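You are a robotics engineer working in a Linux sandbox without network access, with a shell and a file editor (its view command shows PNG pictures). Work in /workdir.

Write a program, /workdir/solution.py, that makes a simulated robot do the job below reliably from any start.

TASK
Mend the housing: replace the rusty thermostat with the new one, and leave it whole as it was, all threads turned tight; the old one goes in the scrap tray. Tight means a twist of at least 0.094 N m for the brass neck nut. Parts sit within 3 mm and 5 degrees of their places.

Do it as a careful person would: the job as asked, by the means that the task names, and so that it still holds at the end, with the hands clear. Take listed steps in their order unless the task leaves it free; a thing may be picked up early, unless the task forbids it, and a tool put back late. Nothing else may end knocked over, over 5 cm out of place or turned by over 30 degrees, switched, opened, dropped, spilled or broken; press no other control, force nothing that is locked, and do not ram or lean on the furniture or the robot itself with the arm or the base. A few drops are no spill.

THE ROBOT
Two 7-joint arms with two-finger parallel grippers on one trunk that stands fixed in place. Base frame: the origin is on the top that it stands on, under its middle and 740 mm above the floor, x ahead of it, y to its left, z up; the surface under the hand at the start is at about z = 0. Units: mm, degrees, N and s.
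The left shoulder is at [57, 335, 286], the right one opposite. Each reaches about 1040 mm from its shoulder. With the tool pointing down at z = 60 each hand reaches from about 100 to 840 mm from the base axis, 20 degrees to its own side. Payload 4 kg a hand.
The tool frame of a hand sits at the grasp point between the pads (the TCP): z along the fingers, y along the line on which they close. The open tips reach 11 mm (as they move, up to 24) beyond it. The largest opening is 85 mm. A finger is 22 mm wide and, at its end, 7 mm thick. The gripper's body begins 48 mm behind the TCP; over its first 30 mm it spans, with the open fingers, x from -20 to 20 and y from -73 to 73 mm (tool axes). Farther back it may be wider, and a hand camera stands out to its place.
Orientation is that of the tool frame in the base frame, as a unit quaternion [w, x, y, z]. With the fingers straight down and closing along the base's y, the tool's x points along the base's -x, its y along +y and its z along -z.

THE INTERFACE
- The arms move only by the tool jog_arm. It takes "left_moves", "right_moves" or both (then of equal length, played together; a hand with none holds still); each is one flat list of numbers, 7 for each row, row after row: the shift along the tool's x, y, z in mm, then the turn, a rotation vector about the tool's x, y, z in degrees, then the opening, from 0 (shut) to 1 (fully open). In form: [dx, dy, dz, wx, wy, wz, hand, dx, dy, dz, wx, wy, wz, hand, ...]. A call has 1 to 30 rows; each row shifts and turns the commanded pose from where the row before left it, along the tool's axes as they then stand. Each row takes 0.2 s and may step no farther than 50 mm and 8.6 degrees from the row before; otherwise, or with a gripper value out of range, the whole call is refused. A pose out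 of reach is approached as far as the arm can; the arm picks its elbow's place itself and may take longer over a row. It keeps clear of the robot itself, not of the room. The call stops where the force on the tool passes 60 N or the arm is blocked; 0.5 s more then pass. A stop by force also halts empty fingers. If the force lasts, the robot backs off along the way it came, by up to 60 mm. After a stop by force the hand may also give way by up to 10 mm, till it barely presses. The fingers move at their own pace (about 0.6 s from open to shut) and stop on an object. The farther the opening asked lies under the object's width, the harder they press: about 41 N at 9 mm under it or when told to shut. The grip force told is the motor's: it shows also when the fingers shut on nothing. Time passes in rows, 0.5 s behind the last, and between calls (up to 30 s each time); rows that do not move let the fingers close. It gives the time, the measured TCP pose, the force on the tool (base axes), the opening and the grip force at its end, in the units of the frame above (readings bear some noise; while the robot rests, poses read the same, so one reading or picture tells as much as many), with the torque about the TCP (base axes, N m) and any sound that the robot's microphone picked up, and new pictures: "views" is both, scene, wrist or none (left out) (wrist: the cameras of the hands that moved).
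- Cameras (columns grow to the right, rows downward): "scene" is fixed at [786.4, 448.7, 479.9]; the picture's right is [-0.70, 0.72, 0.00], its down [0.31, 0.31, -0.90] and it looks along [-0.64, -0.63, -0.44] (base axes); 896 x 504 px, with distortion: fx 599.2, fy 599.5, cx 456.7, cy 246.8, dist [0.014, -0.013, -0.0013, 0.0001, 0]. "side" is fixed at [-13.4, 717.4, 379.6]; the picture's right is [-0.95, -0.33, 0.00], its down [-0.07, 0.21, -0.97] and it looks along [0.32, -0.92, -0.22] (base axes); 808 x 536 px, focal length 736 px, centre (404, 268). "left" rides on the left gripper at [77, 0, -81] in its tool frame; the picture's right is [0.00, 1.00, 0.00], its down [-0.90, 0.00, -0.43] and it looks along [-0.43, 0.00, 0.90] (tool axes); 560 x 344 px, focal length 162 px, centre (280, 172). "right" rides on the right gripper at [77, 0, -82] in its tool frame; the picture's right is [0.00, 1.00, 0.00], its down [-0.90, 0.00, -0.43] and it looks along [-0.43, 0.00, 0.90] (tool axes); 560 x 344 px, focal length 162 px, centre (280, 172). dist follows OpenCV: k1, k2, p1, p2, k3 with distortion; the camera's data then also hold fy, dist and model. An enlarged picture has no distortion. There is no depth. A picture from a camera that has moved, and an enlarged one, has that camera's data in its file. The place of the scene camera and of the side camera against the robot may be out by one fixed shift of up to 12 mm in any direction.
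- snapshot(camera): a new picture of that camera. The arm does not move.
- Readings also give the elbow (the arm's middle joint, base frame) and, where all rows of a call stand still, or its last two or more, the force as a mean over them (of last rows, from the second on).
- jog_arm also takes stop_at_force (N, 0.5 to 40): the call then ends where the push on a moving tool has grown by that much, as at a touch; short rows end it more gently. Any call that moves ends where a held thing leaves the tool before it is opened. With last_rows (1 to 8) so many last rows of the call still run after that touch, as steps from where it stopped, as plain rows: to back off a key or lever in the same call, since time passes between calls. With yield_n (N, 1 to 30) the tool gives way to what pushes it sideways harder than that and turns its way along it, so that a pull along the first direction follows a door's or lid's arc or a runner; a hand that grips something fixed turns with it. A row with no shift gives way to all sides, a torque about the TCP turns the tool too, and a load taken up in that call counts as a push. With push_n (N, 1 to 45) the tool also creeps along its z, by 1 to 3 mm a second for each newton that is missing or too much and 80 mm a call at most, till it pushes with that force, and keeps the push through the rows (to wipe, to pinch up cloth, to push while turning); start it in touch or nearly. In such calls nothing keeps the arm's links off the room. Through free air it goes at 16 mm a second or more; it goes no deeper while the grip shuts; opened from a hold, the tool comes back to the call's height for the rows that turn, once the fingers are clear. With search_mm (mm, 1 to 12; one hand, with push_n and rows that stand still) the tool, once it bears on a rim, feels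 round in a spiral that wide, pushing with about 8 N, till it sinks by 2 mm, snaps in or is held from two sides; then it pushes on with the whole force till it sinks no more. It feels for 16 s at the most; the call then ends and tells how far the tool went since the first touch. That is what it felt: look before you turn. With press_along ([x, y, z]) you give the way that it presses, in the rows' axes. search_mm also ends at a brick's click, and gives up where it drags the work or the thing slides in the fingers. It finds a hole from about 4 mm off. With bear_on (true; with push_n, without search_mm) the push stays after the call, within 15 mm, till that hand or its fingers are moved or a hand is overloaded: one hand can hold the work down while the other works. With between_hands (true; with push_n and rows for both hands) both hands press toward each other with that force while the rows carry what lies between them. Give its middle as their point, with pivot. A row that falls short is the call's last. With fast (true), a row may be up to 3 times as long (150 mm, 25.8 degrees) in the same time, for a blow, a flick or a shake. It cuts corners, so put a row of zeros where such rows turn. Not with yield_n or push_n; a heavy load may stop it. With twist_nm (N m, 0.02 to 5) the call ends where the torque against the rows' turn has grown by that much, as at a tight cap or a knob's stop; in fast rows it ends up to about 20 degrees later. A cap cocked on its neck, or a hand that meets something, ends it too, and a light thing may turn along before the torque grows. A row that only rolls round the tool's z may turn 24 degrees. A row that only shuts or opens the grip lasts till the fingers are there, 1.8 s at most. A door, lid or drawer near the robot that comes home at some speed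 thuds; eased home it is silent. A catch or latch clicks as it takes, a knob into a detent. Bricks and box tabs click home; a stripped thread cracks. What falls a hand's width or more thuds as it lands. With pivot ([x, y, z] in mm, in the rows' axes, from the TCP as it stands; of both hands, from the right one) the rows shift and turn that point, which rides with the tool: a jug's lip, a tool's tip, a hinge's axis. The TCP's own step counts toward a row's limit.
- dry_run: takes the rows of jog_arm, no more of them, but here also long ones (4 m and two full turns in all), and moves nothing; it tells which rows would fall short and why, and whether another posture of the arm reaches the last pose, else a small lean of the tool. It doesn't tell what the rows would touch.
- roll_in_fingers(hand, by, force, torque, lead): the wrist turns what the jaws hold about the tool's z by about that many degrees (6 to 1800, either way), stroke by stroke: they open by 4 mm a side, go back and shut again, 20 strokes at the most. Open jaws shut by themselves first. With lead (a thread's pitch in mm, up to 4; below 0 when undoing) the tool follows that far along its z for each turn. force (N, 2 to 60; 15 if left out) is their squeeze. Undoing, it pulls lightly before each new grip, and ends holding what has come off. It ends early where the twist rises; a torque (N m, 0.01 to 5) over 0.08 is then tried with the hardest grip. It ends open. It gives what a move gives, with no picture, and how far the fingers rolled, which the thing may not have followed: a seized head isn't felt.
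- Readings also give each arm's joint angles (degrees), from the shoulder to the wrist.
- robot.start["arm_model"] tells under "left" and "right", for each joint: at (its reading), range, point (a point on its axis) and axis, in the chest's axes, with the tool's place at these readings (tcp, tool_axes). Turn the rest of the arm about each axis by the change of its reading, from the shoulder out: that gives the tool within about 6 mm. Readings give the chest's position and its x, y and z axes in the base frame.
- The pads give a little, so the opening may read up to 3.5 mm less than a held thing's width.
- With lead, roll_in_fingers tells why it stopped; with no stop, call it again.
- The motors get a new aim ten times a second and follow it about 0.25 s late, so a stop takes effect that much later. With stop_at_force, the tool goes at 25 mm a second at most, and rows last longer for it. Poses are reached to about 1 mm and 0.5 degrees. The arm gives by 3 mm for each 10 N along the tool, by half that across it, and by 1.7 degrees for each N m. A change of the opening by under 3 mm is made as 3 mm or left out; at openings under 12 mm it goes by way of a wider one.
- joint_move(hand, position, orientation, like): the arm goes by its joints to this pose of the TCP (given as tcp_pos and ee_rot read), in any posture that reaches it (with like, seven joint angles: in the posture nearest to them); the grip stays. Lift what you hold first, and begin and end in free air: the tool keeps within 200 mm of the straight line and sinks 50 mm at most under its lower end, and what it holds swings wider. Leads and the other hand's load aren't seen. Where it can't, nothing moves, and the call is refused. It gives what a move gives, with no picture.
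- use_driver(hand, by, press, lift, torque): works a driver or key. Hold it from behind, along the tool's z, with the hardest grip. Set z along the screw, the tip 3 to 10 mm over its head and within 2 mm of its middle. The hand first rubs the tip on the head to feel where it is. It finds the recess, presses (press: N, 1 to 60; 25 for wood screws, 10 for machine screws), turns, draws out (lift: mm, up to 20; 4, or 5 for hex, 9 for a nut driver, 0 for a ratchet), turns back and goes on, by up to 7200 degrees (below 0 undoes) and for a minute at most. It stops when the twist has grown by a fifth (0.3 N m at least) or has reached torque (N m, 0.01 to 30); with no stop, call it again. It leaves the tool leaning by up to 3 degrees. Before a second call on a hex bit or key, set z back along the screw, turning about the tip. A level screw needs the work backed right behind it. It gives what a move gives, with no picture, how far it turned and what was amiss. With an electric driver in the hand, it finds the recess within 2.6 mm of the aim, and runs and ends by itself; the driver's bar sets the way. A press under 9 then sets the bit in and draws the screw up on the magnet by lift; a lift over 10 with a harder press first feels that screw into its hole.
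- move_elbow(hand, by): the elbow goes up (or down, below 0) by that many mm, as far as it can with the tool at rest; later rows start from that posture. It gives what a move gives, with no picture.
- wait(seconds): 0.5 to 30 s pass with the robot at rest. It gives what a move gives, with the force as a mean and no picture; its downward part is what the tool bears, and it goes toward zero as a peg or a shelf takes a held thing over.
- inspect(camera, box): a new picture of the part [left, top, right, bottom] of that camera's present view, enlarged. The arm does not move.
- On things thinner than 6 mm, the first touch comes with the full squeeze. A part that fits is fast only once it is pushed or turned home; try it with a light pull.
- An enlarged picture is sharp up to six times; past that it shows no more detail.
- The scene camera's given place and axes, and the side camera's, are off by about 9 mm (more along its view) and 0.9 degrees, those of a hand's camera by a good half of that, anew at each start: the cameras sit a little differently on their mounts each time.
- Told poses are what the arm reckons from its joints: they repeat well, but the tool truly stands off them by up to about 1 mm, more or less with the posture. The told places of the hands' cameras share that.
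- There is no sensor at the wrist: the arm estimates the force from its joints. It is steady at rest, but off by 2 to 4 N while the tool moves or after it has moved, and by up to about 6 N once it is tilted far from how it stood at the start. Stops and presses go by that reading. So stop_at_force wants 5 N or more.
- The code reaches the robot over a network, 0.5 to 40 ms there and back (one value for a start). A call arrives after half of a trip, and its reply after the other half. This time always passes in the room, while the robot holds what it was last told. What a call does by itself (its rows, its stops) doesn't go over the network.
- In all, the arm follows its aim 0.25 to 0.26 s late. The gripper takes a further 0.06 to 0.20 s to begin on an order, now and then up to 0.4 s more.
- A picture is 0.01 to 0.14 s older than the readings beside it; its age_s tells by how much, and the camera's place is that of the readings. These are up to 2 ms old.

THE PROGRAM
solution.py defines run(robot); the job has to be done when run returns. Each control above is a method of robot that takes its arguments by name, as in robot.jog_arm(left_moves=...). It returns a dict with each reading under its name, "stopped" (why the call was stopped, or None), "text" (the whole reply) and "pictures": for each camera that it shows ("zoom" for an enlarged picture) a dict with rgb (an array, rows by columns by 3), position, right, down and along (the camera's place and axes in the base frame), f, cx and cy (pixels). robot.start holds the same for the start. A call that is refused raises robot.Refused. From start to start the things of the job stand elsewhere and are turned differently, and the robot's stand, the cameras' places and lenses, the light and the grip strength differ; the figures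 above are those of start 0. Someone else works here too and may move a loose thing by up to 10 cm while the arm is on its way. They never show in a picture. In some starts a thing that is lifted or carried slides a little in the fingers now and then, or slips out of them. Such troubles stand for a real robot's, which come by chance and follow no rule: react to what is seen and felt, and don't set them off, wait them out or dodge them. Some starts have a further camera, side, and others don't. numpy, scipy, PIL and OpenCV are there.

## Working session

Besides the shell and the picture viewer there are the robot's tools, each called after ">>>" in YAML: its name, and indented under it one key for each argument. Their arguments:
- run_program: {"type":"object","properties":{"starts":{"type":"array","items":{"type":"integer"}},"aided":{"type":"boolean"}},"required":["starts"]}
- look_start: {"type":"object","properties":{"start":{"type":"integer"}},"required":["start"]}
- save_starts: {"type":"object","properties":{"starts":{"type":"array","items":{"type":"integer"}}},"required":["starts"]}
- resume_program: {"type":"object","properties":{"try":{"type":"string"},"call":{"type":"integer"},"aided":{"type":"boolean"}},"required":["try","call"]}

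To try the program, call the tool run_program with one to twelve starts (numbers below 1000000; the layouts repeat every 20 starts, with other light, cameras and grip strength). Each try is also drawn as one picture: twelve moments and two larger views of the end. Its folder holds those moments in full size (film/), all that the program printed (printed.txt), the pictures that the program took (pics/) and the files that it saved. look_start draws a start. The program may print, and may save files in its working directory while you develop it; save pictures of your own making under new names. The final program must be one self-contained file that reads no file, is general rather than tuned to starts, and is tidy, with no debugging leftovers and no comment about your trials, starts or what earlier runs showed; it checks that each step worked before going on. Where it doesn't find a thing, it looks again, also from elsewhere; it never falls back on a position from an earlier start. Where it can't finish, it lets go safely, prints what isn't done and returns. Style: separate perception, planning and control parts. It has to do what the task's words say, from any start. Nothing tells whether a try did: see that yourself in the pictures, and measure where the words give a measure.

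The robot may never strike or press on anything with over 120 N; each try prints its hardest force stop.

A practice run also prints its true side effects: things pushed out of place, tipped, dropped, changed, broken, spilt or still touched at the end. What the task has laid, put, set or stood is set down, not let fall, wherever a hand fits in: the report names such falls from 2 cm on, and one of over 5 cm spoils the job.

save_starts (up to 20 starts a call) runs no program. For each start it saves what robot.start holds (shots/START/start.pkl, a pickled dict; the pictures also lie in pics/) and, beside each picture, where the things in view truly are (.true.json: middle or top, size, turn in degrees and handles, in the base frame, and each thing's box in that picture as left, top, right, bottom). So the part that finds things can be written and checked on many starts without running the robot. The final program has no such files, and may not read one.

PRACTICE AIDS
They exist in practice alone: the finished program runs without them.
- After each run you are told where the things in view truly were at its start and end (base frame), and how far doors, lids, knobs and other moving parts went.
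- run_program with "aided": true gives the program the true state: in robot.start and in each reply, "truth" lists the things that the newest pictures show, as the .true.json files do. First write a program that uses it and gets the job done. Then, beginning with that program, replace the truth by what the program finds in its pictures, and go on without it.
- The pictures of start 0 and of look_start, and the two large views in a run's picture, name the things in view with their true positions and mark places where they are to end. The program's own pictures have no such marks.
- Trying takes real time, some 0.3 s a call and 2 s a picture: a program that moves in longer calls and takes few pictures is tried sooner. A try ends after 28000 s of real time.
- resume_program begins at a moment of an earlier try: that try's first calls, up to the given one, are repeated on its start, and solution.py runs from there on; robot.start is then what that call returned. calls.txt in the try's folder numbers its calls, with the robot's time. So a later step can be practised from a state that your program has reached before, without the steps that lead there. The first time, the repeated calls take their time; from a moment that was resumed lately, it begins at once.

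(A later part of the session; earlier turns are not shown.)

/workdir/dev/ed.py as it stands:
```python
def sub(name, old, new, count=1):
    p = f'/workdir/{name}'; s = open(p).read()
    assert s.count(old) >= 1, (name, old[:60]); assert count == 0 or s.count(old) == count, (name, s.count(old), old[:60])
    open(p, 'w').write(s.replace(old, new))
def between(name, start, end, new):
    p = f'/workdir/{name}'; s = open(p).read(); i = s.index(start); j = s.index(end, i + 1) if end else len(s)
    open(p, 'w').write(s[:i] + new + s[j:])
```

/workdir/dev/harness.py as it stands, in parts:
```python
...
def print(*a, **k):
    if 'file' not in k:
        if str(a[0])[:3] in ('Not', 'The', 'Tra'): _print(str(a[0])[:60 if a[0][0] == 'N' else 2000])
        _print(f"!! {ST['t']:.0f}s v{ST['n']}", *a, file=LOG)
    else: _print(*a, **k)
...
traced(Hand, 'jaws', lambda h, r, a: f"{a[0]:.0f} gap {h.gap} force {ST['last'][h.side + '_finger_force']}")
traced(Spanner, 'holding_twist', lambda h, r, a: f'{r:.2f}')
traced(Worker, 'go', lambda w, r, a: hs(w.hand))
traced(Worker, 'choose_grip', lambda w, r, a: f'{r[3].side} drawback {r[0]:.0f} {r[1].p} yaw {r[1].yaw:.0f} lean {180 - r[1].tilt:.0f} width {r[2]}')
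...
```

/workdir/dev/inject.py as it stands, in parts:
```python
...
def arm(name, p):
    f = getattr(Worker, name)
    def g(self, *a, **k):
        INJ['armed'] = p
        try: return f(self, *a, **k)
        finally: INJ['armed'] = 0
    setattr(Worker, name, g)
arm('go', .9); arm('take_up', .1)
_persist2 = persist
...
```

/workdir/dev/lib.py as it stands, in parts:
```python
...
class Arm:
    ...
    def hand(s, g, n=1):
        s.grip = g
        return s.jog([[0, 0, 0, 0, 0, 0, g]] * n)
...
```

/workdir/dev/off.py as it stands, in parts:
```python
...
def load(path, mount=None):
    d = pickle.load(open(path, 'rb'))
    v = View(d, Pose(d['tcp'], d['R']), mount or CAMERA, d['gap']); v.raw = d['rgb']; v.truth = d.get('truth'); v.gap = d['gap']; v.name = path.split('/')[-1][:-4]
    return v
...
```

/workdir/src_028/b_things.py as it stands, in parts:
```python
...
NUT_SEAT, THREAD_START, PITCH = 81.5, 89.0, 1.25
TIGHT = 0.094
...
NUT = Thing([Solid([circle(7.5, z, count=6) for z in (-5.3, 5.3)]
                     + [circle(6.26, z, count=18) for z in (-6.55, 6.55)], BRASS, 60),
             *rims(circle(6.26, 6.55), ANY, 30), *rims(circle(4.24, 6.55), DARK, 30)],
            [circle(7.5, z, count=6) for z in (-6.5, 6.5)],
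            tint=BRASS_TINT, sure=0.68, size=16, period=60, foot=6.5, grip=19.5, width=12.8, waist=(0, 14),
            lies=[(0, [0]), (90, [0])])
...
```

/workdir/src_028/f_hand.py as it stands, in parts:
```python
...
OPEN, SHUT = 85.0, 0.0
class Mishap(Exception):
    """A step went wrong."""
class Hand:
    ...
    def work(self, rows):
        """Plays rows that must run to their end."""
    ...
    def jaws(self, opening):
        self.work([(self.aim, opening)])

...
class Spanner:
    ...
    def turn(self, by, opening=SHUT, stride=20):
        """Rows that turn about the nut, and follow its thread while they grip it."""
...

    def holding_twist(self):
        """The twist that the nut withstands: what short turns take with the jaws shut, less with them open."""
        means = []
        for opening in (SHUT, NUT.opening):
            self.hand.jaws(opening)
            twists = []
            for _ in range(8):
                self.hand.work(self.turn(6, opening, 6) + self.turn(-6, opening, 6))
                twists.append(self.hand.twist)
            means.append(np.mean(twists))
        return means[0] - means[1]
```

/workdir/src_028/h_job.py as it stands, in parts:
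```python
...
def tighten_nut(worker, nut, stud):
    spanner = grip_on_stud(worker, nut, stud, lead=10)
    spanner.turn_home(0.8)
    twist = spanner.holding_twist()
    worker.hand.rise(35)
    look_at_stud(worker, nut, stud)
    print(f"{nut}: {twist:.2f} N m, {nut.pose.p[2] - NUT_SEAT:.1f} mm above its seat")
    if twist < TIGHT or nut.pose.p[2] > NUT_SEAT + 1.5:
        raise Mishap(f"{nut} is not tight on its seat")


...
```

View /workdir/runs/028_start514/film.png

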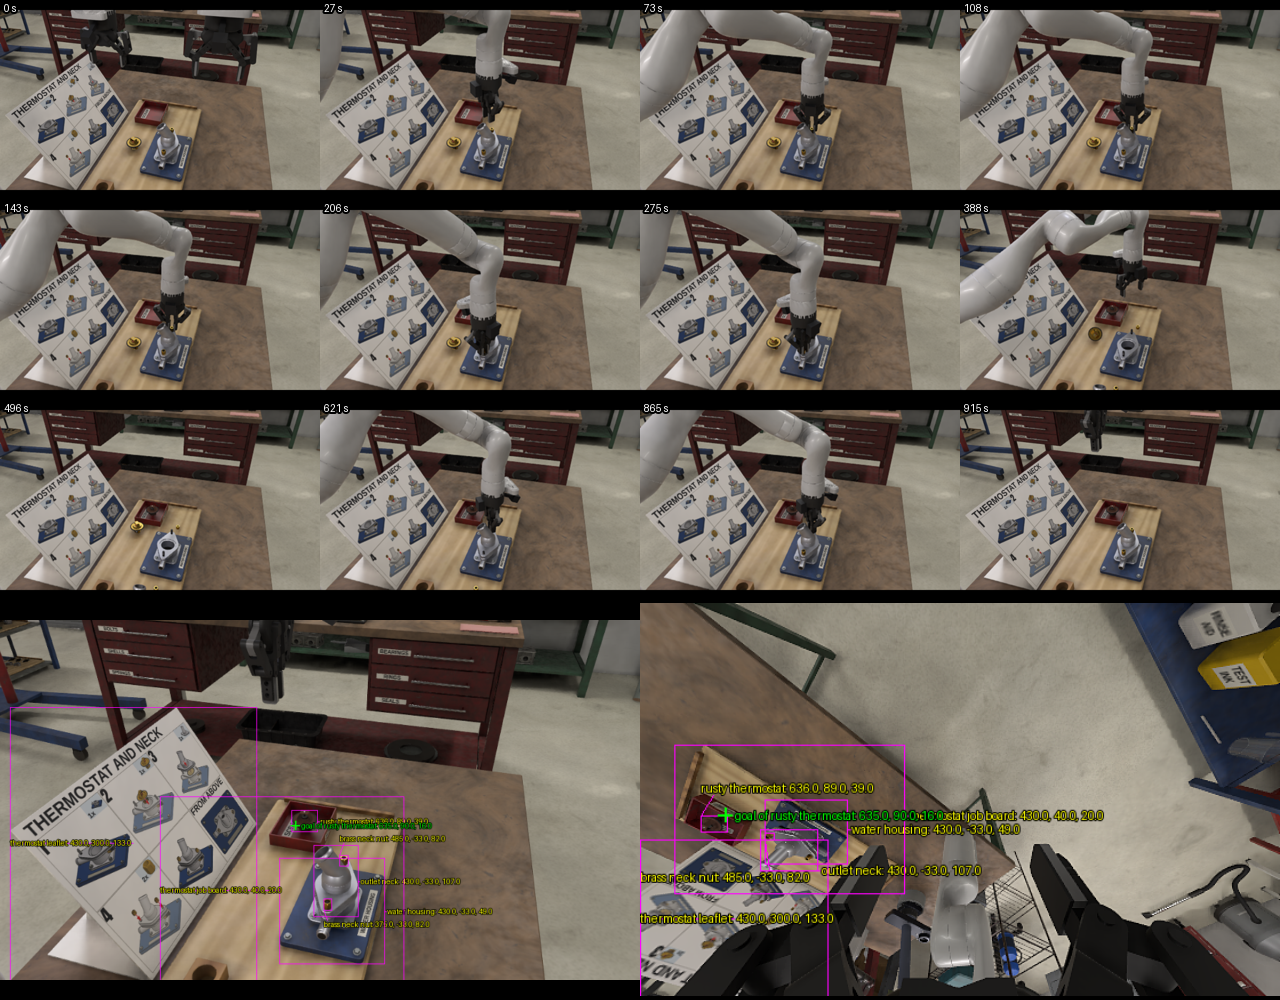

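```bash
cd /workdir && cat > /tmp/e.py <<'E'
import sys; sys.path.insert(0,'dev')
from ed import *
between('src/f_hand.py','    def holding_twist(self):','# -----------------------------------ZZZ' and None,'''    def holding_twist(self, count=24):
        """The twist that the nut withstands, and the standard error of that figure.

        It is what short turns take with the jaws shut, less what they take with the jaws open.
        """
        shut, opened = [], []
        for opening, twists in ((SHUT, shut), (NUT.opening, opened)):
            self.hand.jaws(opening)
            for _ in range(count):
                self.hand.work(self.turn(6, opening, 6) + self.turn(-6, opening, 6))
                twists.append(self.hand.twist)
        return np.mean(shut) - np.mean(opened), np.sqrt((np.var(shut) + np.var(opened)) / (count - 1))
''')
sub('src/h_job.py','''    twist = spanner.holding_twist()
''','''    twist, error = spanner.holding_twist()
''')
sub('src/h_job.py','''    print(f"{nut}: {twist:.2f} N m, {nut.pose.p[2] - NUT_SEAT:.1f} mm above its seat")
    if twist < TIGHT or nut.pose.p[2] > NUT_SEAT + 1.5:
        raise Mishap(f"{nut} is not tight on its seat")
''','''    if twist - 1.5 * error < TIGHT or nut.pose.p[2] > NUT_SEAT + 1.5:
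        raise Mishap(f"{nut} is not surely tight on its seat")
    print(f"Tightened {nut} to {twist:.2f} +- {error:.2f} N m.")
''')
sub('dev/harness.py',"lambda h, r, a: f'{r:.2f}')\ntraced(Worker, 'go'","lambda h, r, a: f'{r[0]:.2f} +- {r[1]:.3f}')\ntraced(Worker, 'go'")
sub('dev/inject.py',"arm('go', .9)","arm('go', .6)")
E
python /tmp/e.py; tail -c 300 src/f_hand.py; head -5 src/g_worker.py | cat -A | head -4; cat dev/sum.sh; python dev/build.py harness inject
```

```text
      self.hand.jaws(opening)
            for _ in range(count):
                self.hand.work(self.turn(6, opening, 6) + self.turn(-6, opening, 6))
                twists.append(self.hand.twist)
        return np.mean(shut) - np.mean(opened), np.sqrt((np.var(shut) + np.var(opened)) / (count - 1))
$
$
class Worker:$
    """Looks and handles with one hand at a time, and keeps the bench's record up to date."""$
#!/bin/bash
# sum.sh RUN : mishap summary
for d in /workdir/runs/$1_start*; do echo -n "${d##*start}: "; grep "^!!" $d/log.txt | grep -v ": slip$\| end$" | sed 's/^!! //; s/While trying to [^:]*: //; s/INJECT the /+/; s/ gap.*//; s/ H \[ */[/; s/\.\( \|\]\)/\1/g; s/  */ /g; s/thermostat/th/; s/the //g; s/ mm above its seat//; s/ v[0-9]*//; s/hand met something on its way to/MET/; s/nut does not follow fingers/nofollow/; s/N m, //' | cut -c1-70 | tr '\n' ';'; echo; done
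1906 lines
```

>>> run_program:
  starts: [420,421,422,423,424,425,426,427,429,430,434,436]
  aided: true

```text
start 420: the program ran to its end; ended at 955 s after 549 calls; force stops 0; side effects: none; picture: runs/029_start420/film.png
truly, at the start (base frame, mm): new thermostat middle [397.0, 87.0, 35.0], turned -8.0 degrees; outlet neck middle [218.0, 20.0, 107.0], turned -90.0 degrees; brass neck nut middle [217.0, 75.0, 81.0], turned -90.0 degrees; brass neck nut middle [217.0, -35.0, 81.0], turned -90.0 degrees; scrap tray top [340.0, -185.0, 16.0], turned -90.0 degrees; thermostat leaflet middle [550.0, 20.0, 133.0], turned -90.0 degrees; thermostat job board middle [290.0, 20.0, 20.0], turned -90.0 degrees; water housing middle [217.0, 20.0, 49.0], turned -90.0 degrees; scrap tray middle [340.0, -185.0, 26.0], turned -90.0 degrees
truly, at the end (base frame, mm): new thermostat middle [216.0, 20.0, 59.0], turned -90.0 degrees; outlet neck middle [218.0, 20.0, 107.0], turned -90.0 degrees; brass neck nut middle [217.0, 75.0, 81.0], turned 6.0 degrees; brass neck nut middle [217.0, -35.0, 81.0], turned -44.0 degrees; rusty thermostat middle [340.0, -185.0, 39.0], turned -90.0 degrees; scrap tray top [340.0, -185.0, 16.0], turned -90.0 degrees; water housing middle [217.0, 20.0, 49.0], turned -90.0 degrees; thermostat leaflet middle [550.0, 20.0, 133.0], turned -90.0 degrees; thermostat job board middle [290.0, 20.0, 20.0], turned -90.0 degrees
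The housing is mended.

start 421: the program ran to its end; ended at 1089 s after 609 calls; force stops 0; side effects: none; picture: runs/029_start421/film.png
truly, at the start (base frame, mm): new thermostat middle [398.0, 166.0, 35.0], turned -132.0 degrees; outlet neck middle [218.0, 20.0, 107.0], turned -90.0 degrees; brass neck nut middle [217.0, 75.0, 81.0], turned -90.0 degrees; brass neck nut middle [217.0, -35.0, 81.0], turned -90.0 degrees; scrap tray top [340.0, -185.0, 16.0], turned -90.0 degrees; scrap tray middle [340.0, -185.0, 26.0], turned -90.0 degrees; thermostat leaflet middle [554.0, 10.0, 133.0], turned -90.0 degrees; thermostat job board middle [290.0, 20.0, 20.0], turned -90.0 degrees; water housing middle [217.0, 20.0, 49.0], turned -90.0 degrees
truly, at the end (base frame, mm): new thermostat middle [217.0, 20.0, 59.0], turned -90.0 degrees; outlet neck middle [217.0, 21.0, 107.0], turned -90.0 degrees; brass neck nut middle [217.0, 75.0, 81.0], turned -113.0 degrees; brass neck nut middle [217.0, -35.0, 82.0], turned -156.0 degrees; rusty thermostat middle [340.0, -185.0, 39.0], turned -90.0 degrees; scrap tray top [340.0, -185.0, 16.0], turned -90.0 degrees; water housing middle [217.0, 20.0, 49.0], turned -90.0 degrees; thermostat leaflet middle [554.0, 10.0, 133.0], turned -90.0 degrees; thermostat job board middle [290.0, 20.0, 20.0], turned -90.0 degrees
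The housing is mended.

start 422: the program ran to its end; ended at 1202 s after 674 calls; force stops 0; side effects: none; picture: runs/029_start422/film.png
truly, at the start (base frame, mm): new thermostat middle [395.0, 79.0, 35.0], turned 177.0 degrees; outlet neck middle [268.0, 20.0, 107.0], turned -90.0 degrees; brass neck nut middle [267.0, 75.0, 81.0], turned -90.0 degrees; brass neck nut middle [267.0, -35.0, 81.0], turned -90.0 degrees; scrap tray top [390.0, -185.0, 16.0], turned -90.0 degrees; thermostat leaflet middle [600.0, 20.0, 133.0], turned -90.0 degrees; thermostat job board middle [340.0, 20.0, 20.0], turned -90.0 degrees; scrap tray middle [390.0, -185.0, 26.0], turned -90.0 degrees; water housing middle [267.0, 20.0, 49.0], turned -90.0 degrees
truly, at the end (base frame, mm): new thermostat middle [266.0, 20.0, 59.0], turned 90.0 degrees; outlet neck middle [267.0, 21.0, 107.0], turned -90.0 degrees; brass neck nut middle [267.0, 75.0, 81.0], turned -58.0 degrees; brass neck nut middle [266.0, -35.0, 81.0], turned -169.0 degrees; rusty thermostat middle [389.0, -185.0, 39.0], turned -90.0 degrees; scrap tray top [390.0, -185.0, 16.0], turned -90.0 degrees; water housing middle [266.0, 20.0, 49.0], turned -90.0 degrees; thermostat job board middle [340.0, 20.0, 20.0], turned -90.0 degrees; thermostat leaflet middle [627.0, 24.0, 133.0], turned -87.0 degrees
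The housing is mended.

start 423: the program ran to its end; ended at 1075 s after 586 calls; force stops 0; side effects: none; picture: runs/029_start423/film.png
truly, at the start (base frame, mm): new thermostat middle [391.0, 167.0, 35.0], turned -152.0 degrees; outlet neck middle [218.0, 20.0, 107.0], turned -90.0 degrees; brass neck nut middle [217.0, 75.0, 81.0], turned -90.0 degrees; brass neck nut middle [217.0, -35.0, 81.0], turned -90.0 degrees; scrap tray top [340.0, -185.0, 16.0], turned -90.0 degrees; thermostat leaflet middle [550.0, 20.0, 133.0], turned -90.0 degrees; scrap tray middle [340.0, -185.0, 26.0], turned -90.0 degrees; thermostat job board middle [290.0, 20.0, 20.0], turned -90.0 degrees; water housing middle [217.0, 20.0, 49.0], turned -90.0 degrees
truly, at the end (base frame, mm): new thermostat middle [217.0, 21.0, 59.0], turned -90.0 degrees; outlet neck middle [218.0, 20.0, 107.0], turned -90.0 degrees; brass neck nut middle [217.0, 75.0, 82.0], turned -49.0 degrees; brass neck nut middle [216.0, -35.0, 81.0], turned -158.0 degrees; rusty thermostat middle [340.0, -186.0, 39.0], turned -90.0 degrees; scrap tray top [340.0, -185.0, 16.0], turned -90.0 degrees; water housing middle [217.0, 20.0, 49.0], turned -90.0 degrees; thermostat leaflet middle [550.0, 20.0, 133.0], turned -90.0 degrees; thermostat job board middle [290.0, 20.0, 20.0], turned -90.0 degrees
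The housing is mended.

start 424: the program ran to its end; ended at 966 s after 542 calls; force stops 0; side effects: none; picture: runs/029_start424/film.png
truly, at the start (base frame, mm): new thermostat middle [351.0, 294.0, 35.0], turned 136.0 degrees; outlet neck middle [218.0, 20.0, 107.0], turned -90.0 degrees; brass neck nut middle [217.0, 75.0, 81.0], turned -90.0 degrees; brass neck nut middle [217.0, -35.0, 81.0], turned -90.0 degrees; scrap tray top [340.0, -185.0, 16.0], turned -90.0 degrees; thermostat leaflet middle [550.0, 20.0, 133.0], turned -90.0 degrees; scrap tray middle [340.0, -185.0, 26.0], turned -90.0 degrees; thermostat job board middle [290.0, 20.0, 20.0], turned -90.0 degrees; water housing middle [217.0, 20.0, 49.0], turned -90.0 degrees
truly, at the end (base frame, mm): new thermostat middle [217.0, 20.0, 59.0], turned 90.0 degrees; outlet neck middle [218.0, 20.0, 107.0], turned -90.0 degrees; brass neck nut middle [217.0, 75.0, 82.0], turned -49.0 degrees; brass neck nut middle [217.0, -35.0, 81.0], turned -40.0 degrees; rusty thermostat middle [341.0, -184.0, 39.0], turned -90.0 degrees; scrap tray top [339.0, -185.0, 16.0], turned -90.0 degrees; water housing middle [217.0, 20.0, 49.0], turned -90.0 degrees; thermostat leaflet middle [550.0, 20.0, 133.0], turned -90.0 degrees; thermostat job board middle [290.0, 20.0, 20.0], turned -90.0 degrees
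The housing is mended.

start 425: the program ran to its end; ended at 1221 s after 729 calls; force stops 0; side effects: none; picture: runs/029_start425/film.png
truly, at the start (base frame, mm): new thermostat middle [457.0, 110.0, 35.0], turned 35.0 degrees; outlet neck middle [530.0, -32.0, 107.0], turned 0.0 degrees; brass neck nut middle [475.0, -33.0, 81.0], turned 0.0 degrees; brass neck nut middle [585.0, -33.0, 81.0], turned 0.0 degrees; scrap tray top [735.0, 90.0, 16.0], turned 0.0 degrees; thermostat leaflet middle [493.0, 306.0, 133.0], turned 0.0 degrees; thermostat job board middle [530.0, 40.0, 20.0], turned 0.0 degrees; water housing middle [530.0, -33.0, 49.0], turned 0.0 degrees; scrap tray middle [735.0, 90.0, 26.0], turned 0.0 degrees
truly, at the end (base frame, mm): new thermostat middle [530.0, -33.0, 59.0], turned 0.0 degrees; outlet neck middle [530.0, -33.0, 107.0], turned 0.0 degrees; brass neck nut middle [475.0, -33.0, 81.0], turned -82.0 degrees; brass neck nut middle [585.0, -34.0, 81.0], turned 107.0 degrees; rusty thermostat middle [722.0, 90.0, 39.0], turned 45.0 degrees; scrap tray top [735.0, 90.0, 16.0], turned 0.0 degrees; water housing middle [530.0, -34.0, 49.0], turned 0.0 degrees; thermostat job board middle [530.0, 40.0, 20.0], turned 0.0 degrees; thermostat leaflet middle [493.0, 306.0, 133.0], turned 0.0 degrees
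The housing is mended.

start 426: the program ran to its end; ended at 1028 s after 559 calls; force stops 0; side effects: none; picture: runs/029_start426/film.png
truly, at the start (base frame, mm): new thermostat middle [415.0, 263.0, 36.0], turned -56.0 degrees; outlet neck middle [268.0, 20.0, 107.0], turned -90.0 degrees; brass neck nut middle [267.0, 75.0, 81.0], turned -90.0 degrees; brass neck nut middle [267.0, -35.0, 81.0], turned -90.0 degrees; scrap tray top [390.0, -185.0, 16.0], turned -90.0 degrees; scrap tray middle [390.0, -185.0, 26.0], turned -90.0 degrees; water housing middle [267.0, 20.0, 49.0], turned -90.0 degrees; thermostat job board middle [340.0, 20.0, 20.0], turned -90.0 degrees; thermostat leaflet middle [600.0, 20.0, 133.0], turned -90.0 degrees
truly, at the end (base frame, mm): new thermostat middle [267.0, 19.0, 59.0], turned -90.0 degrees; outlet neck middle [268.0, 19.0, 107.0], turned -90.0 degrees; brass neck nut middle [267.0, 75.0, 81.0], turned -169.0 degrees; brass neck nut middle [267.0, -35.0, 81.0], turned -158.0 degrees; rusty thermostat middle [390.0, -185.0, 39.0], turned -90.0 degrees; scrap tray top [390.0, -185.0, 16.0], turned -90.0 degrees; water housing middle [267.0, 20.0, 49.0], turned -90.0 degrees; thermostat leaflet middle [600.0, 20.0, 133.0], turned -90.0 degrees; thermostat job board middle [340.0, 20.0, 20.0], turned -90.0 degrees
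The housing is mended.

start 427: the program ran to its end; ended at 1613 s after 852 calls; force stops 0; side effects: none; picture: runs/029_start427/film.png
truly, at the start (base frame, mm): new thermostat middle [352.0, 138.0, 35.0], turned -127.0 degrees; outlet neck middle [218.0, 20.0, 107.0], turned -90.0 degrees; brass neck nut middle [217.0, 75.0, 81.0], turned -90.0 degrees; brass neck nut middle [217.0, -35.0, 81.0], turned -90.0 degrees; scrap tray top [340.0, -185.0, 16.0], turned -90.0 degrees; scrap tray middle [340.0, -185.0, 26.0], turned -90.0 degrees; thermostat leaflet middle [550.0, 20.0, 133.0], turned -90.0 degrees; water housing middle [217.0, 20.0, 49.0], turned -90.0 degrees; thermostat job board middle [290.0, 20.0, 20.0], turned -90.0 degrees
truly, at the end (base frame, mm): new thermostat middle [217.0, 21.0, 59.0], turned 90.0 degrees; outlet neck middle [218.0, 20.0, 107.0], turned -90.0 degrees; brass neck nut middle [217.0, 75.0, 81.0], turned -177.0 degrees; brass neck nut middle [217.0, -35.0, 81.0], turned -49.0 degrees; rusty thermostat middle [344.0, -188.0, 39.0], turned -89.0 degrees; scrap tray top [340.0, -187.0, 16.0], turned -89.0 degrees; water housing middle [217.0, 20.0, 49.0], turned -90.0 degrees; thermostat leaflet middle [550.0, 20.0, 133.0], turned -90.0 degrees; thermostat job board middle [290.0, 20.0, 20.0], turned -90.0 degrees
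The housing is mended.

start 429: the program ran to its end; ended at 1514 s after 827 calls; force stops 0; side effects: none; picture: runs/029_start429/film.png
truly, at the start (base frame, mm): new thermostat middle [262.0, 58.0, 35.0], turned -148.0 degrees; outlet neck middle [530.0, -32.0, 107.0], turned 0.0 degrees; brass neck nut middle [475.0, -33.0, 81.0], turned 0.0 degrees; brass neck nut middle [585.0, -33.0, 81.0], turned 0.0 degrees; scrap tray top [735.0, 90.0, 16.0], turned 0.0 degrees; thermostat leaflet middle [530.0, 300.0, 133.0], turned 0.0 degrees; water housing middle [530.0, -33.0, 49.0], turned 0.0 degrees
truly, at the end (base frame, mm): new thermostat middle [529.0, -34.0, 59.0], turned 180.0 degrees; outlet neck middle [529.0, -33.0, 107.0], turned 0.0 degrees; brass neck nut middle [474.0, -33.0, 82.0], turned -127.0 degrees; brass neck nut middle [584.0, -33.0, 82.0], turned 114.0 degrees; rusty thermostat middle [722.0, 90.0, 39.0], turned 0.0 degrees; scrap tray top [735.0, 90.0, 16.0], turned 0.0 degrees; water housing middle [529.0, -33.0, 49.0], turned 0.0 degrees; thermostat leaflet middle [530.0, 300.0, 133.0], turned 0.0 degrees; thermostat job board middle [530.0, 40.0, 20.0], turned 0.0 degrees
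truly, parts that move: exhaust camshaft turns from 0 (shut) to 360 (open) degrees: -0 at the start, -0 to -0 on the way, -0 at the end; intake camshaft turns from 0 (shut) to 360 (open) degrees: -0 at the start, -0 to -0 on the way, -0 at the end
The housing is mended.

start 430: the program ran to its end; ended at 1253 s after 720 calls; force stops 0; side effects: none; picture: runs/029_start430/film.png
truly, at the start (base frame, mm): new thermostat middle [405.0, 117.0, 35.0], turned 72.0 degrees; outlet neck middle [430.0, -32.0, 107.0], turned 0.0 degrees; brass neck nut middle [375.0, -33.0, 81.0], turned 0.0 degrees; brass neck nut middle [485.0, -33.0, 81.0], turned 0.0 degrees; scrap tray top [635.0, 90.0, 16.0], turned 0.0 degrees; thermostat leaflet middle [430.0, 300.0, 133.0], turned 0.0 degrees; water housing middle [430.0, -33.0, 49.0], turned 0.0 degrees; thermostat job board middle [430.0, 40.0, 20.0], turned 0.0 degrees; scrap tray middle [635.0, 90.0, 26.0], turned 0.0 degrees
truly, at the end (base frame, mm): new thermostat middle [430.0, -32.0, 59.0], turned 180.0 degrees; outlet neck middle [430.0, -32.0, 107.0], turned 0.0 degrees; brass neck nut middle [375.0, -33.0, 81.0], turned 39.0 degrees; brass neck nut middle [485.0, -33.0, 81.0], turned 48.0 degrees; rusty thermostat middle [622.0, 90.0, 39.0], turned 0.0 degrees; scrap tray top [636.0, 91.0, 16.0], turned 0.0 degrees; water housing middle [430.0, -33.0, 49.0], turned 0.0 degrees; thermostat leaflet middle [430.0, 300.0, 133.0], turned 0.0 degrees; thermostat job board middle [430.0, 40.0, 20.0], turned 0.0 degrees
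The housing is mended.

start 434: the program ran to its end; ended at 957 s after 545 calls; force stops 0; side effects: none; picture: runs/029_start434/film.png
truly, at the start (base frame, mm): new thermostat middle [433.0, 94.0, 35.0], turned 154.0 degrees; outlet neck middle [430.0, -32.0, 107.0], turned 0.0 degrees; brass neck nut middle [375.0, -33.0, 81.0], turned 0.0 degrees; brass neck nut middle [485.0, -33.0, 81.0], turned 0.0 degrees; scrap tray top [635.0, 90.0, 16.0], turned 0.0 degrees; thermostat leaflet middle [430.0, 300.0, 133.0], turned 0.0 degrees; water housing middle [430.0, -33.0, 49.0], turned 0.0 degrees; thermostat job board middle [430.0, 40.0, 20.0], turned 0.0 degrees
truly, at the end (base frame, mm): new thermostat middle [430.0, -34.0, 59.0], turned 180.0 degrees; outlet neck middle [430.0, -33.0, 107.0], turned 0.0 degrees; brass neck nut middle [375.0, -33.0, 81.0], turned 95.0 degrees; brass neck nut middle [485.0, -34.0, 81.0], turned 44.0 degrees; rusty thermostat middle [635.0, 89.0, 39.0], turned 0.0 degrees; scrap tray top [635.0, 90.0, 16.0], turned 0.0 degrees; water housing middle [430.0, -34.0, 49.0], turned 0.0 degrees; thermostat leaflet middle [430.0, 300.0, 133.0], turned 0.0 degrees; thermostat job board middle [430.0, 40.0, 20.0], turned 0.0 degrees
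The housing is mended.

start 436: the program ran to its end; ended at 735 s after 351 calls; force stops 0; side effects: none; picture: runs/029_start436/film.png
truly, at the start (base frame, mm): new thermostat middle [390.0, 266.0, 36.0], turned 171.0 degrees; outlet neck middle [268.0, 20.0, 107.0], turned -90.0 degrees; brass neck nut middle [267.0, 75.0, 81.0], turned -90.0 degrees; brass neck nut middle [267.0, -35.0, 81.0], turned -90.0 degrees; scrap tray top [390.0, -185.0, 16.0], turned -90.0 degrees; scrap tray middle [390.0, -185.0, 26.0], turned -90.0 degrees; water housing middle [267.0, 20.0, 49.0], turned -90.0 degrees; thermostat job board middle [340.0, 20.0, 20.0], turned -90.0 degrees; thermostat leaflet middle [600.0, 20.0, 133.0], turned -90.0 degrees
truly, at the end (base frame, mm): new thermostat middle [364.0, 37.0, 33.0], turned 57.0 degrees; outlet neck middle [419.0, 13.0, 54.0], turned -90.0 degrees; brass neck nut middle [356.0, 153.0, 19.0], turned -61.0 degrees; brass neck nut middle [384.0, -73.0, 19.0], turned -60.0 degrees; rusty thermostat middle [394.0, -186.0, 39.0], turned -90.0 degrees; scrap tray top [390.0, -185.0, 16.0], turned -90.0 degrees; thermostat leaflet middle [600.0, 20.0, 133.0], turned -90.0 degrees; water housing middle [267.0, 20.0, 49.0], turned -90.0 degrees; thermostat job board middle [340.0, 20.0, 20.0], turned -90.0 degrees
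Not done: fit the new thermostat; fit the outlet neck; screw
```

```bash
cd /workdir; dev/sum.sh 029 | sed 's/[0-9]*s //g; s/Tightened \(first\|second\) nut to//g; s/ N m\.//g; s/ \[[^]]*\]//g' | cut -c1-620; f=runs/029_start436/log.txt; n=$(grep -n INJECT $f | tail -1 | cut -d: -f1); tail -n +$n $f | grep "thermostat\|choose_grip\|While\|creep short [1-9]\|jaws 0" | sed 's/ d\[[^]]*\]//; s/ off \[[^]]*\]//; s/  */ /g; s/new thermostat/NT/g; s/^\[\([0-9]*\)s c[0-9]*\]//; s/While trying to [^:]*//' | head -30 | cut -c1-140
```

```text
420: +first nut[151 14 44];+second nut[-135 88 44];+rusty th[0 0 129];+new th[-66 180 52];new th haleft fingers;new th haleft fingers;+outlet neck[38 103 108];+first nut[150 -32 104]; 0.32 +- 0.02; 0.34 +- 0.03;The housing imended.;
421: +second nut[-44 97 148];MET second nut;+outlet neck[26 45 113];+rusty th[-0 -1 130];+first nut[149 14 103]; 0.21 +- 0.02; 0.15 +- 0.03;The housing imended.;
422: +first nut[150 -3 54];+second nut[-150 43 44];+outlet neck[91 149 91];+rusty th[164 100 129];fingerdid not close well on rusty th;+new th[-21 76 129];+outlet neck[-62 31 107];+first nut[143 11 103];+second nut[-142 59 104]; 0.32 +- 0.02; 0.34 +- 0.02;The housing imended.;
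423: +first nut[150 12 98];+second nut[-45 118 101];+outlet neck[61 107 112];+rusty th[204 122 85]; 0.20 +- 0.03; 0.23 +- 0.03;The housing imended.;
424: +rusty th[185 112 130];scrap tray inot where it was;+new th[-14 18 129];+outlet neck[37 103 107];+second nut[-55 -0 104];second nut had not caught itthread; 0.23 +- 0.02; 0.18 +- 0.02;The housing imended.;
425: +second nut[-113 -3 116];+rusty th[125 69 129];+new th[-72 143 129];stopped in row 5 (left hand): held thing left tool;+first nut[62 118 128];nofollow;+second nut[-179 -32 104];nofollow; 0.33 +- 0.02; 0.28 +- 0.02;The housing imended.;
426: +second nut[-150 43 75];+rusty th[0 -1 74];rusty th haleft fingers;+outlet neck[23 82 107];+second nut[-71 14 104]; 0.20 +- 0.02; 0.25 +- 0.02;The housing imended.;
427: +first nut[131 11 108];+outlet neck[198 -6 76];+rusty th[144 84 129];+new th[-1 -0 129];fingerdid not close well on new th;+outlet neck[20 57 107];+first nut[109 156 43];first nut haleft fingers;+second nut[1 133 81]; 0.34 +- 0.02; 0.26 +- 0.02;The housing imended.;
429: outlet neck haleft fingers;+outlet neck[-33 77 113];+outlet neck[-73 -11 106];stopped in row 11 (left hand): held thing left tool;stopped in row 4 (left hand): held thing left tool;left hand did not get where it wasent;it found no way there; nothing moved;stopped in row 22 (left hand): held thing left tool;+second nut[-154 -33 103]; 0.15 +- 0.02;second nut inot surely tight on itseat; 0.16 +- 0.02;The housing imended.;
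430: +outlet neck[-100 -3 113];+rusty th[189 120 119];+new th[178 49 138];nofollow;+second nut[-151 -2 43];second nut haleft fingers;nofollow; 0.28 +- 0.02; 0.30 +- 0.02;The housing imended.;
434: +outlet neck[-174 11 113];+rusty th[-1 1 129];nofollow; 0.30 +- 0.03; 0.29 +- 0.03;The housing imended.;
436: +first nut[112 -0 108];+second nut[-150 43 116];+rusty th[61 38 129];+new th[-0 -0 132];MET new th;MET new th;MET new th;MET new th;MET new th;MET new th;MET new th;MET new th;MET new th;Not done: fit new th; fit outlet neck; screw first nut on; screw ;
!! 481s v70 INJECT the NT H [ -0. -0. 132.] gap 0.0
!! 481s v70 : slip
 v72 see NT NONE q0.29 [266.7 19.6 61.6] yaw -149.2 tilt 2.8 err [-96.3 -19.4 27.6] -39.2 truetilt 138
 v73 see NT NONE q0.33 [359.1 37.3 36.4] yaw 48.1 tilt 2.4 err [-3.9 -1.7 2.4] -21.9 truetilt 138
 v74 see NT NONE q0.20 [408.2 219.5 34.6] yaw 57.4 tilt 0.8 err [ 45.2 180.5 0.6] -12.6 truetilt 138
 v75 see NT NONE q0.19 [ 238. -252.2 34.8] yaw 88.5 tilt 2.2 err [-125. -291.2 0.8] 18.5 truetilt 138
 v76 see NT NONE q0.20 [ 313.8 -249.1 35.3] yaw 92.9 tilt 4.2 err [ -49.2 -288.1 1.3] 22.9 truetilt 138
 v77 fallen NT ok q0.68 [363.3 37.9 33.3] yaw 61.8 tilt 137.0 err [ 0.3 -1.1 -0.7] -8.2 truetilt 138
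 choose_grip left drawback 154 [361.1 34.4 42.2] yaw -123 lean 30 width 53
 v79 see NT ok q0.69 [363.5 37.9 33.5] yaw 60.4 tilt 137.0 err [ 0.5 -1.1 -0.5] -9.6 truetilt 138
 choose_grip left drawback 85 [369.7 47.4 40.7] yaw -123 lean 42 width 53
 creep short 38.6 l [382.7 69. 70. ] yaw -123.2 lean 42 gap 67.3 j [ 7 46 -7 107 -44 54 -34]
!! 530s v80 : the hand met something on its way to the NT
 choose_grip left drawback 154 [361.2 34.4 42.3] yaw -123 lean 30 width 53
 v81 see NT ok q0.59 [363.8 37.1 33.8] yaw 58.5 tilt 138.0 err [ 0.8 -0.9 -0.2] -4.5 truetilt 139
 choose_grip left drawback 156 [361.3 33.7 42.6] yaw -126 lean 30 width 53
 creep short 18.5 l [355.1 25.2 57.9] yaw -126.9 lean 30 gap 66.7 j [ 78 46 22 102 16 48 -127]
!! 549s v82 : the hand met something on its way to the NT
 choose_grip left drawback 181 [361.3 33.7 42.6] yaw 54 lean 30 width 53
 v83 see NT ok q0.66 [363.6 37.1 33.7] yaw 59.2 tilt 138.2 err [-0.4 -0.9 -0.3] -3.8 truetilt 139
 choose_grip left drawback 181 [361.1 33.6 42.5] yaw 55 lean 30 width 53
 creep short 19.7 l [356. 25.4 59.6] yaw 54.4 lean 30 gap 66.7 j [ 55 46 -15 100 42 61 29]
!! 570s v84 : the hand met something on its way to the NT
 choose_grip left drawback 156 [361.1 33.6 42.5] yaw -125 lean 30 width 53
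 v85 see NT ok q0.67 [364.2 36.7 33.6] yaw 58.4 tilt 138.0 err [ 0.2 -1.3 -0.4] -3.6 truetilt 139
 choose_grip left drawback 156 [361.8 33.3 42.4] yaw -126 lean 30 width 53
 creep short 19.8 l [356.2 24.7 59.3] yaw -126.0 lean 30 gap 67.3 j [ 74 45 15 101 21 51 -132]
!! 595s v86 : the hand met something on its way to the NT
 choose_grip left drawback 181 [361.8 33.3 42.4] yaw 54 lean 30 width 53
 v87 see NT ok q0.69 [364.4 36.8 33.7] yaw 58.0 tilt 137.9 err [ 0.4 -1.2 -0.3] -4.0 truetilt 139
```

```bash
cd /workdir && python - <<'E'
import pickle,glob
last=None
for f in sorted(glob.glob('runs/029_start422/v*.pkl')):
    d=pickle.load(open(f,'rb')); t=[x for x in d['truth'] or [] if 'leaflet' in x['name'] and 'centre' in x]
    if t and (last is None or abs(t[0]['centre'][0]-last)>2): last=t[0]['centre'][0]; print(f[-8:],t[0]['centre'],t[0]['yaw'],d['tcp'].round())
E
grep -n "INJECT the outlet" -A32 runs/029_start422/log.txt | grep " go \|INJECT\|choose\|fallen\|creep\|held o" | sed 's/ d\[[^]]*\]//; s/ off \[[^]]*\]//; s/  */ /g' | head -14 | cut -c1-130;  echo; grep "neck ok\|choose_grip\|While\|INJECT\|creep short [1-9]\|jaws 0\|held outlet\|lower\|=====\|NOTE" runs/029_start429/log.txt | sed -n '/take the outlet neck off/,/screw the first/p' | sed 's/ d\[[^]]*\]//; s/ off \[[^]]*\]//; s/  */ /g; s/outlet //g; s/^\[\([0-9]*\)s c[0-9]*\]//; s/While trying to [^:]*//; s/\(\.[0-9]\)\([] ]\)/\2/g; s/truetilt/tt/; s/choose_grip/CG/; s/drawback /d/' | awk '/=====/{p=/neck/} p' | cut -c1-120 | head -64
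```

```text
v001.pkl [600.0, 20.0, 133.0] -90.0 [330.  40. 400.]
v079.pkl [615.0, 21.0, 133.0] -88.0 [495. -59. 204.]
v081.pkl [627.0, 24.0, 133.0] -87.0 [504. -63.  71.]
134:!! 381s v50 INJECT the outlet neck H [ 91. 149. 91.] gap 0.0
136-[385s c176] creep short 0.0 l [414.5 -70.3 183.8] yaw 89.9 lean 0 gap 12.0 j [ 65 38 29 79 -19 67 57]
137-[389s c177] go l [359.7 20.5 340.5] yaw -0.0 lean 0 gap 14.8 j [ 56 16 14 82 -4 82 138]
142-[389s c182] choose_grip left drawback 0 [418.5 -71. 53.6] yaw 90 lean 0 width 48.3
144-[398s c184] go l [418. -70.7 131.2] yaw 90.2 lean 0 gap 67.5 j [ 62 41 23 83 -17 60 55]
146-[404s c187] creep short 0.0 l [417.3 -70.1 54.2] yaw 90.3 lean 0 gap 67.5 j [ 60 47 20 87 -19 49 57]
148-[407s c189] creep short 0.0 l [417.5 -69.9 84.5] yaw 90.3 lean 0 gap 48.4 j [ 60 44 20 86 -18 53 56]
149-[407s c190] v57 held outlet neck ok q0.71 [417.4 -70.4 52.1] yaw 0.4 tilt 0.3 err [-0.6 -0.1 -0.4] -0.6 truetilt 0
151-[414s c191] go l [310.7 261.3 78.6] yaw 89.8 lean 0 gap 48.4 j [ 30 21 20 139 -19 23 96]
152-[414s c192] v58 held outlet neck ok q0.69 [310.3 260.8 46.2] yaw -0.1 tilt 0.5 err [-0.5 0.2 -0.3] -0.1 truetilt 0
155-[418s c194] creep short 13.5 l [310.9 260.9 54. ] yaw 89.8 lean 1 gap 48.4 j [ 25 25 14 140 -23 16 100]
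160-[420s c197] choose_grip left drawback 0 [266.1 20.9 94.8] yaw -0 lean 0 width 12.2
161-[424s c198] go l [265.5 21.4 125.1] yaw -0.3 lean 0 gap 25.5 j [ 54 23 -2 116 2 41 123]
163-[427s c201] creep short 0.0 l [266.8 20.5 94.9] yaw -0.3 lean 0 gap 25.5 j [ 54 27 -3 118 2 35 123]

 ===== take the neck off
 CG left d0 [528 -34 108. ] yaw 90 lean 0 width 48.3
 v27 see neck ok q0.73 [528 -34 75] yaw 0 tilt 0 err [-1 -2 -0] 0 tt 0
 jaws 0 gap 48 force 23.8
!! 340s v27 : the neck has left the fingers
 v30 see neck ok q0.83 [529 -35 74] yaw -0 tilt 0 err [-0 -2 -0] -0 tt 0
 CG left d0 [529 -35 107] yaw 90 lean 0 width 48.3
 v31 see neck ok q0.71 [529 -35 75] yaw -0 tilt 0 err [-0 -1 -0] -0 tt 0
 jaws 0 gap 48 force 24.1
 v32 held neck ok q0.77 [529. -34 105. ] yaw -0 tilt 0 err [-1. -1. -0] -0 tt 0
!! 366s v32 INJECT the neck H [-33. 77. 113.] gap 0.0
!! 366s v32 : slip
 v35 see neck ok q0.64 [528 -35 66. ] yaw 0 tilt 4 err [ 3 -126 50] -11 tt 89
 v41 fallen neck ok q0.81 [528 57 47] yaw 99 tilt 89 err [-0 -1 0] 87 tt 89
 CG left d48 [523 82 59] yaw -79 lean 30 width 49
 v43 see neck ok q0.75 [529 57 47] yaw 99 tilt 89 err [-0 -1 0] 87 tt 89
 CG left d48 [524 82 60. ] yaw -79 lean 30 width 49
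 jaws 0 gap 48 force 23.7
 v45 held neck ok q0.52 [529 58 78] yaw 103 tilt 90 err [ 0 -1 1] 93 tt 93
 v46 held neck ok q0.77 [305. -67 47] yaw -177 tilt 3 err [-1 -0 1] -0 tt 4
 creep short 15 l [310 -56 48] yaw 61 lean 63 gap 48 j [ 8 61 -17 111 112 -51 -16]
 lower high 1.2
 v47 see neck ok q0.71 [304 -67 23] yaw -179 tilt 0 err [-1 -0 1. ] 0 tt 0
 CG left d0 [304 -67 56] yaw 90 lean 1 width 48.3
 v48 see neck ok q0.71 [303 -67 21] yaw -179 tilt 0 err [-2 -0 -0] 0 tt 0
 jaws 0 gap 48 force 24.0
 v49 held neck ok q0.70 [304 -67. 52] yaw -179 tilt 0 err [-1 -0 -0] 0 tt 0
 v50 held neck ok q0.77 [320 -37 47] yaw -90 tilt 0 err [-2 -1 0] -0 tt 0
 creep short 14 l [320 -37. 54] yaw -179 lean 0 gap 48 j [ 51 39 -5 105 5 37 -60]
 lower high 0.0
 v51 see neck ok q0.70 [320 -37 21] yaw -89 tilt 0 err [-1 -1 -0] 0 tt 0
 ===== fit the neck
 CG left d0 [319 -37 54] yaw -180 lean 0 width 48.3
 v64 see neck ok q0.67 [319 -37 21. ] yaw -89 tilt 0 err [-1 -1 -1] 0 tt 0
 jaws 0 gap 48 force 24.4
 v65 held neck ok q0.67 [319 -37 51] yaw -89 tilt 0 err [-2 -1. -1] 0 tt 0
!! 550s v65 INJECT the neck H [-73. -11. 106.] gap 0.0
!! 550s v65 : slip
 v72 fallen neck ok q0.84 [389 -6 44] yaw 40 tilt 121 err [ 0. -1 -0] 149 tt 121
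 CG left d95 [364 -5 45] yaw 176 lean 42 width 49
 v74 see neck ok q0.81 [389. -6 44] yaw 40 tilt 121 err [-0 -1 -0] 149 tt 121
 CG left d95 [364 -5. 45] yaw 176 lean 42 width 49
 jaws 0 gap 48 force 24.1
 v76 held neck ok q0.80 [388 -6 72] yaw 39 tilt 121 err [-0 -0 -1] 149 tt 121
 v77 held neck ok q0.68 [334 -7 71] yaw -89 tilt 45 err [-1 -0 -0] 16 tt 44
 creep short 13 l [333 -5 69] yaw 141 lean 35 gap 48 j [ 43 58 -9 69 1 88 -12]
 lower high -0.9
 v83 fallen neck ok q0.84 [345 -12 28] yaw -102 tilt 10 err [-1 -0 -0] 0 tt 11
 CG left d0 [341. -8 60] yaw -13 lean 11 width 48.3
 v85 see neck ok q0.75 [345 -12 28] yaw -102 tilt 10 err [-1 -1 -0] 1 tt 11
 jaws 0 gap 48 force 23.6
 v86 held neck ok q0.71 [345 -12 59. ] yaw -101 tilt 10 err [-0 -1 0. ] 1 tt 11
!! 650s v86 : stopped in row 11 (left hand): the held thing left the tool
 v88 see neck ok q0.60 [523 -34 72] yaw 0 tilt 3 err [110 -29 49] 52 tt 78
 CG left d0 [524 -36 105] yaw 91 lean 3 width 48.3
 v100 see neck ok q0.65 [528 -35 66] yaw -0 tilt 2 err [115. -30 43] 52 tt 78
 v105 fallen neck ok q0.67 [389 -28 50] yaw -113 tilt 78 err [-1 -1 1. ] -61 tt 78
 CG left d48 [405 -13 67] yaw -136 lean 15 width 49
 v107 see neck ok q0.63 [389 -28 51. ] yaw -114 tilt 79 err [-1 -1 1] -62 tt 78
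 CG left d48 [405 -13 67] yaw -137 lean 15 width 49
 jaws 0 gap 48 force 24.3
 v109 held neck ok q0.80 [390 -27 79] yaw -118 tilt 79 err [-1 -1 0] -66 tt 80
!! 722s v109 : stopped in row 4 (left hand): the held thing left the tool
 v116 fallen neck ok q0.75 [399 -46 50] yaw -38 tilt 77 err [-1 -1 0] 0 tt 77
```

```bash
cd /workdir && grep -n "" runs/029_start422/log.txt | sed -n '/INJECT the rusty/,/===== fit the new/p' | grep " go \|INJECT\|choose\|fallen\|creep\|held \|While\|see rusty.* ok" | sed 's/ d\[[^]]*\]//; s/ off \[[^]]*\]//; s/  */ /g; s/^[0-9]*://; s/ j \[.*//; s/rusty thermostat/RT/' | head -30 | cut -c1-120; ls runs/029_start422/o07* runs/029_start422/o08* | tr '\n' ' ' | sed 's/runs.029_start422.//g'
```

```text
!! 436s v61 INJECT the RT H [164. 100. 129.] gap 0.0
!! 436s v61 While trying to put the RT in the scrap tray: slip
[440s c209] creep short 0.0 l [ 364.7 -143.1 224.8] yaw 0.1 lean 0 gap 12.0
[449s c215] go l [ 433.6 -250.5 104.5] yaw 166.9 lean 0 gap 85.1
[454s c217] go l [ 434.2 -250.3 104.6] yaw 76.5 lean 0 gap 85.1
[454s c218] v66 fallen RT NONE q0.27 [ 415.7 -229.1 37.9] yaw -31.3 tilt 121.7 err [ -79.3 -170.1 4.9] 81.7 truetilt 58
[469s c219] go l [359.3 20.5 339.4] yaw -0.3 lean 0 gap 13.7
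[480s c229] go l [507.2 -58.6 212.4] yaw -153.1 lean 0 gap 85.1
[484s c231] go l [506.8 -58.5 211.6] yaw 116.9 lean 0 gap 85.1
[484s c232] v75 fallen RT ok q0.70 [494.6 -58.2 34. ] yaw 93.1 tilt 58.2 err [-0.4 0.8 1. ] 26.1 truetilt 58
[484s c232] choose_grip left drawback 40 [493.8 -55.3 49.1] yaw -74 lean 0 width 53
[501s c234] go l [495.3 -59.1 204.1] yaw -154.3 lean 0 gap 85.1
[505s c236] go l [495.3 -59. 163.6] yaw 115.9 lean 0 gap 85.1
[505s c237] v77 see RT ok q0.69 [494.3 -58.2 33.7] yaw 93.0 tilt 58.2 err [-0.7 0.8 0.7] 26.0 truetilt 58
[505s c237] choose_grip left drawback 40 [493.5 -55.3 48.8] yaw -74 lean 0 width 53
[513s c239] go l [493.6 -55.2 96.1] yaw -74.2 lean 0 gap 67.2
[516s c241] creep short 0.0 l [493.3 -55.2 49.1] yaw -74.2 lean 0 gap 67.2
!! 518s v78 While trying to put the RT in the scrap tray: the fingers did not close well on the rusty thermostat
[522s c244] creep short 0.0 l [493.5 -54.9 109.2] yaw -74.2 lean 0 gap 53.2
[522s c244] choose_grip left drawback 44 [492.6 -52. 48.4] yaw -74 lean 15 width 53
[526s c245] go l [495.2 -58.9 203.5] yaw -154.3 lean 0 gap 85.1
[532s c248] go l [494.4 -59.2 163.9] yaw 115.8 lean 0 gap 85.1
[532s c249] v79 fallen RT ok q0.81 [504.7 -65.1 24.3] yaw 101.0 tilt 30.1 err [-0.3 0.9 0.3] -3.0 truetilt 30
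[532s c249] choose_grip left drawback 40 [504.6 -63.3 40.7] yaw 93 lean 0 width 53
[546s c250] go l [504.8 -63.7 85.2] yaw 93.0 lean 0 gap 67.2
[549s c252] creep short 0.0 l [504.1 -63.4 40.7] yaw 93.0 lean 0 gap 67.2
[552s c254] creep short 0.0 l [504.4 -63.4 70.9] yaw 93.0 lean 0 gap 53.2
[552s c255] v81 held RT ok q0.79 [504.3 -64.9 54.5] yaw 101.3 tilt 30.9 err [-0.7 0.1 0.5] -3.7 truetilt 31
[552s c255] held step [ 0.5 0.1 0.2 -0.5 0.5 0.3] [ 1.4 0.1 16.4]
[558s c256] go l [428.4 -1.8 74.8] yaw 80.2 lean 30 gap 53.2
o070.jpg o071.jpg o072.jpg o073.jpg o074.jpg o075.jpg o076.jpg o077.jpg o079.jpg o080.jpg o081.jpg o082.jpg o083.jpg o084.jpg o085.jpg o086.jpg o087.jpg o088.jpg o089.jpg 
```

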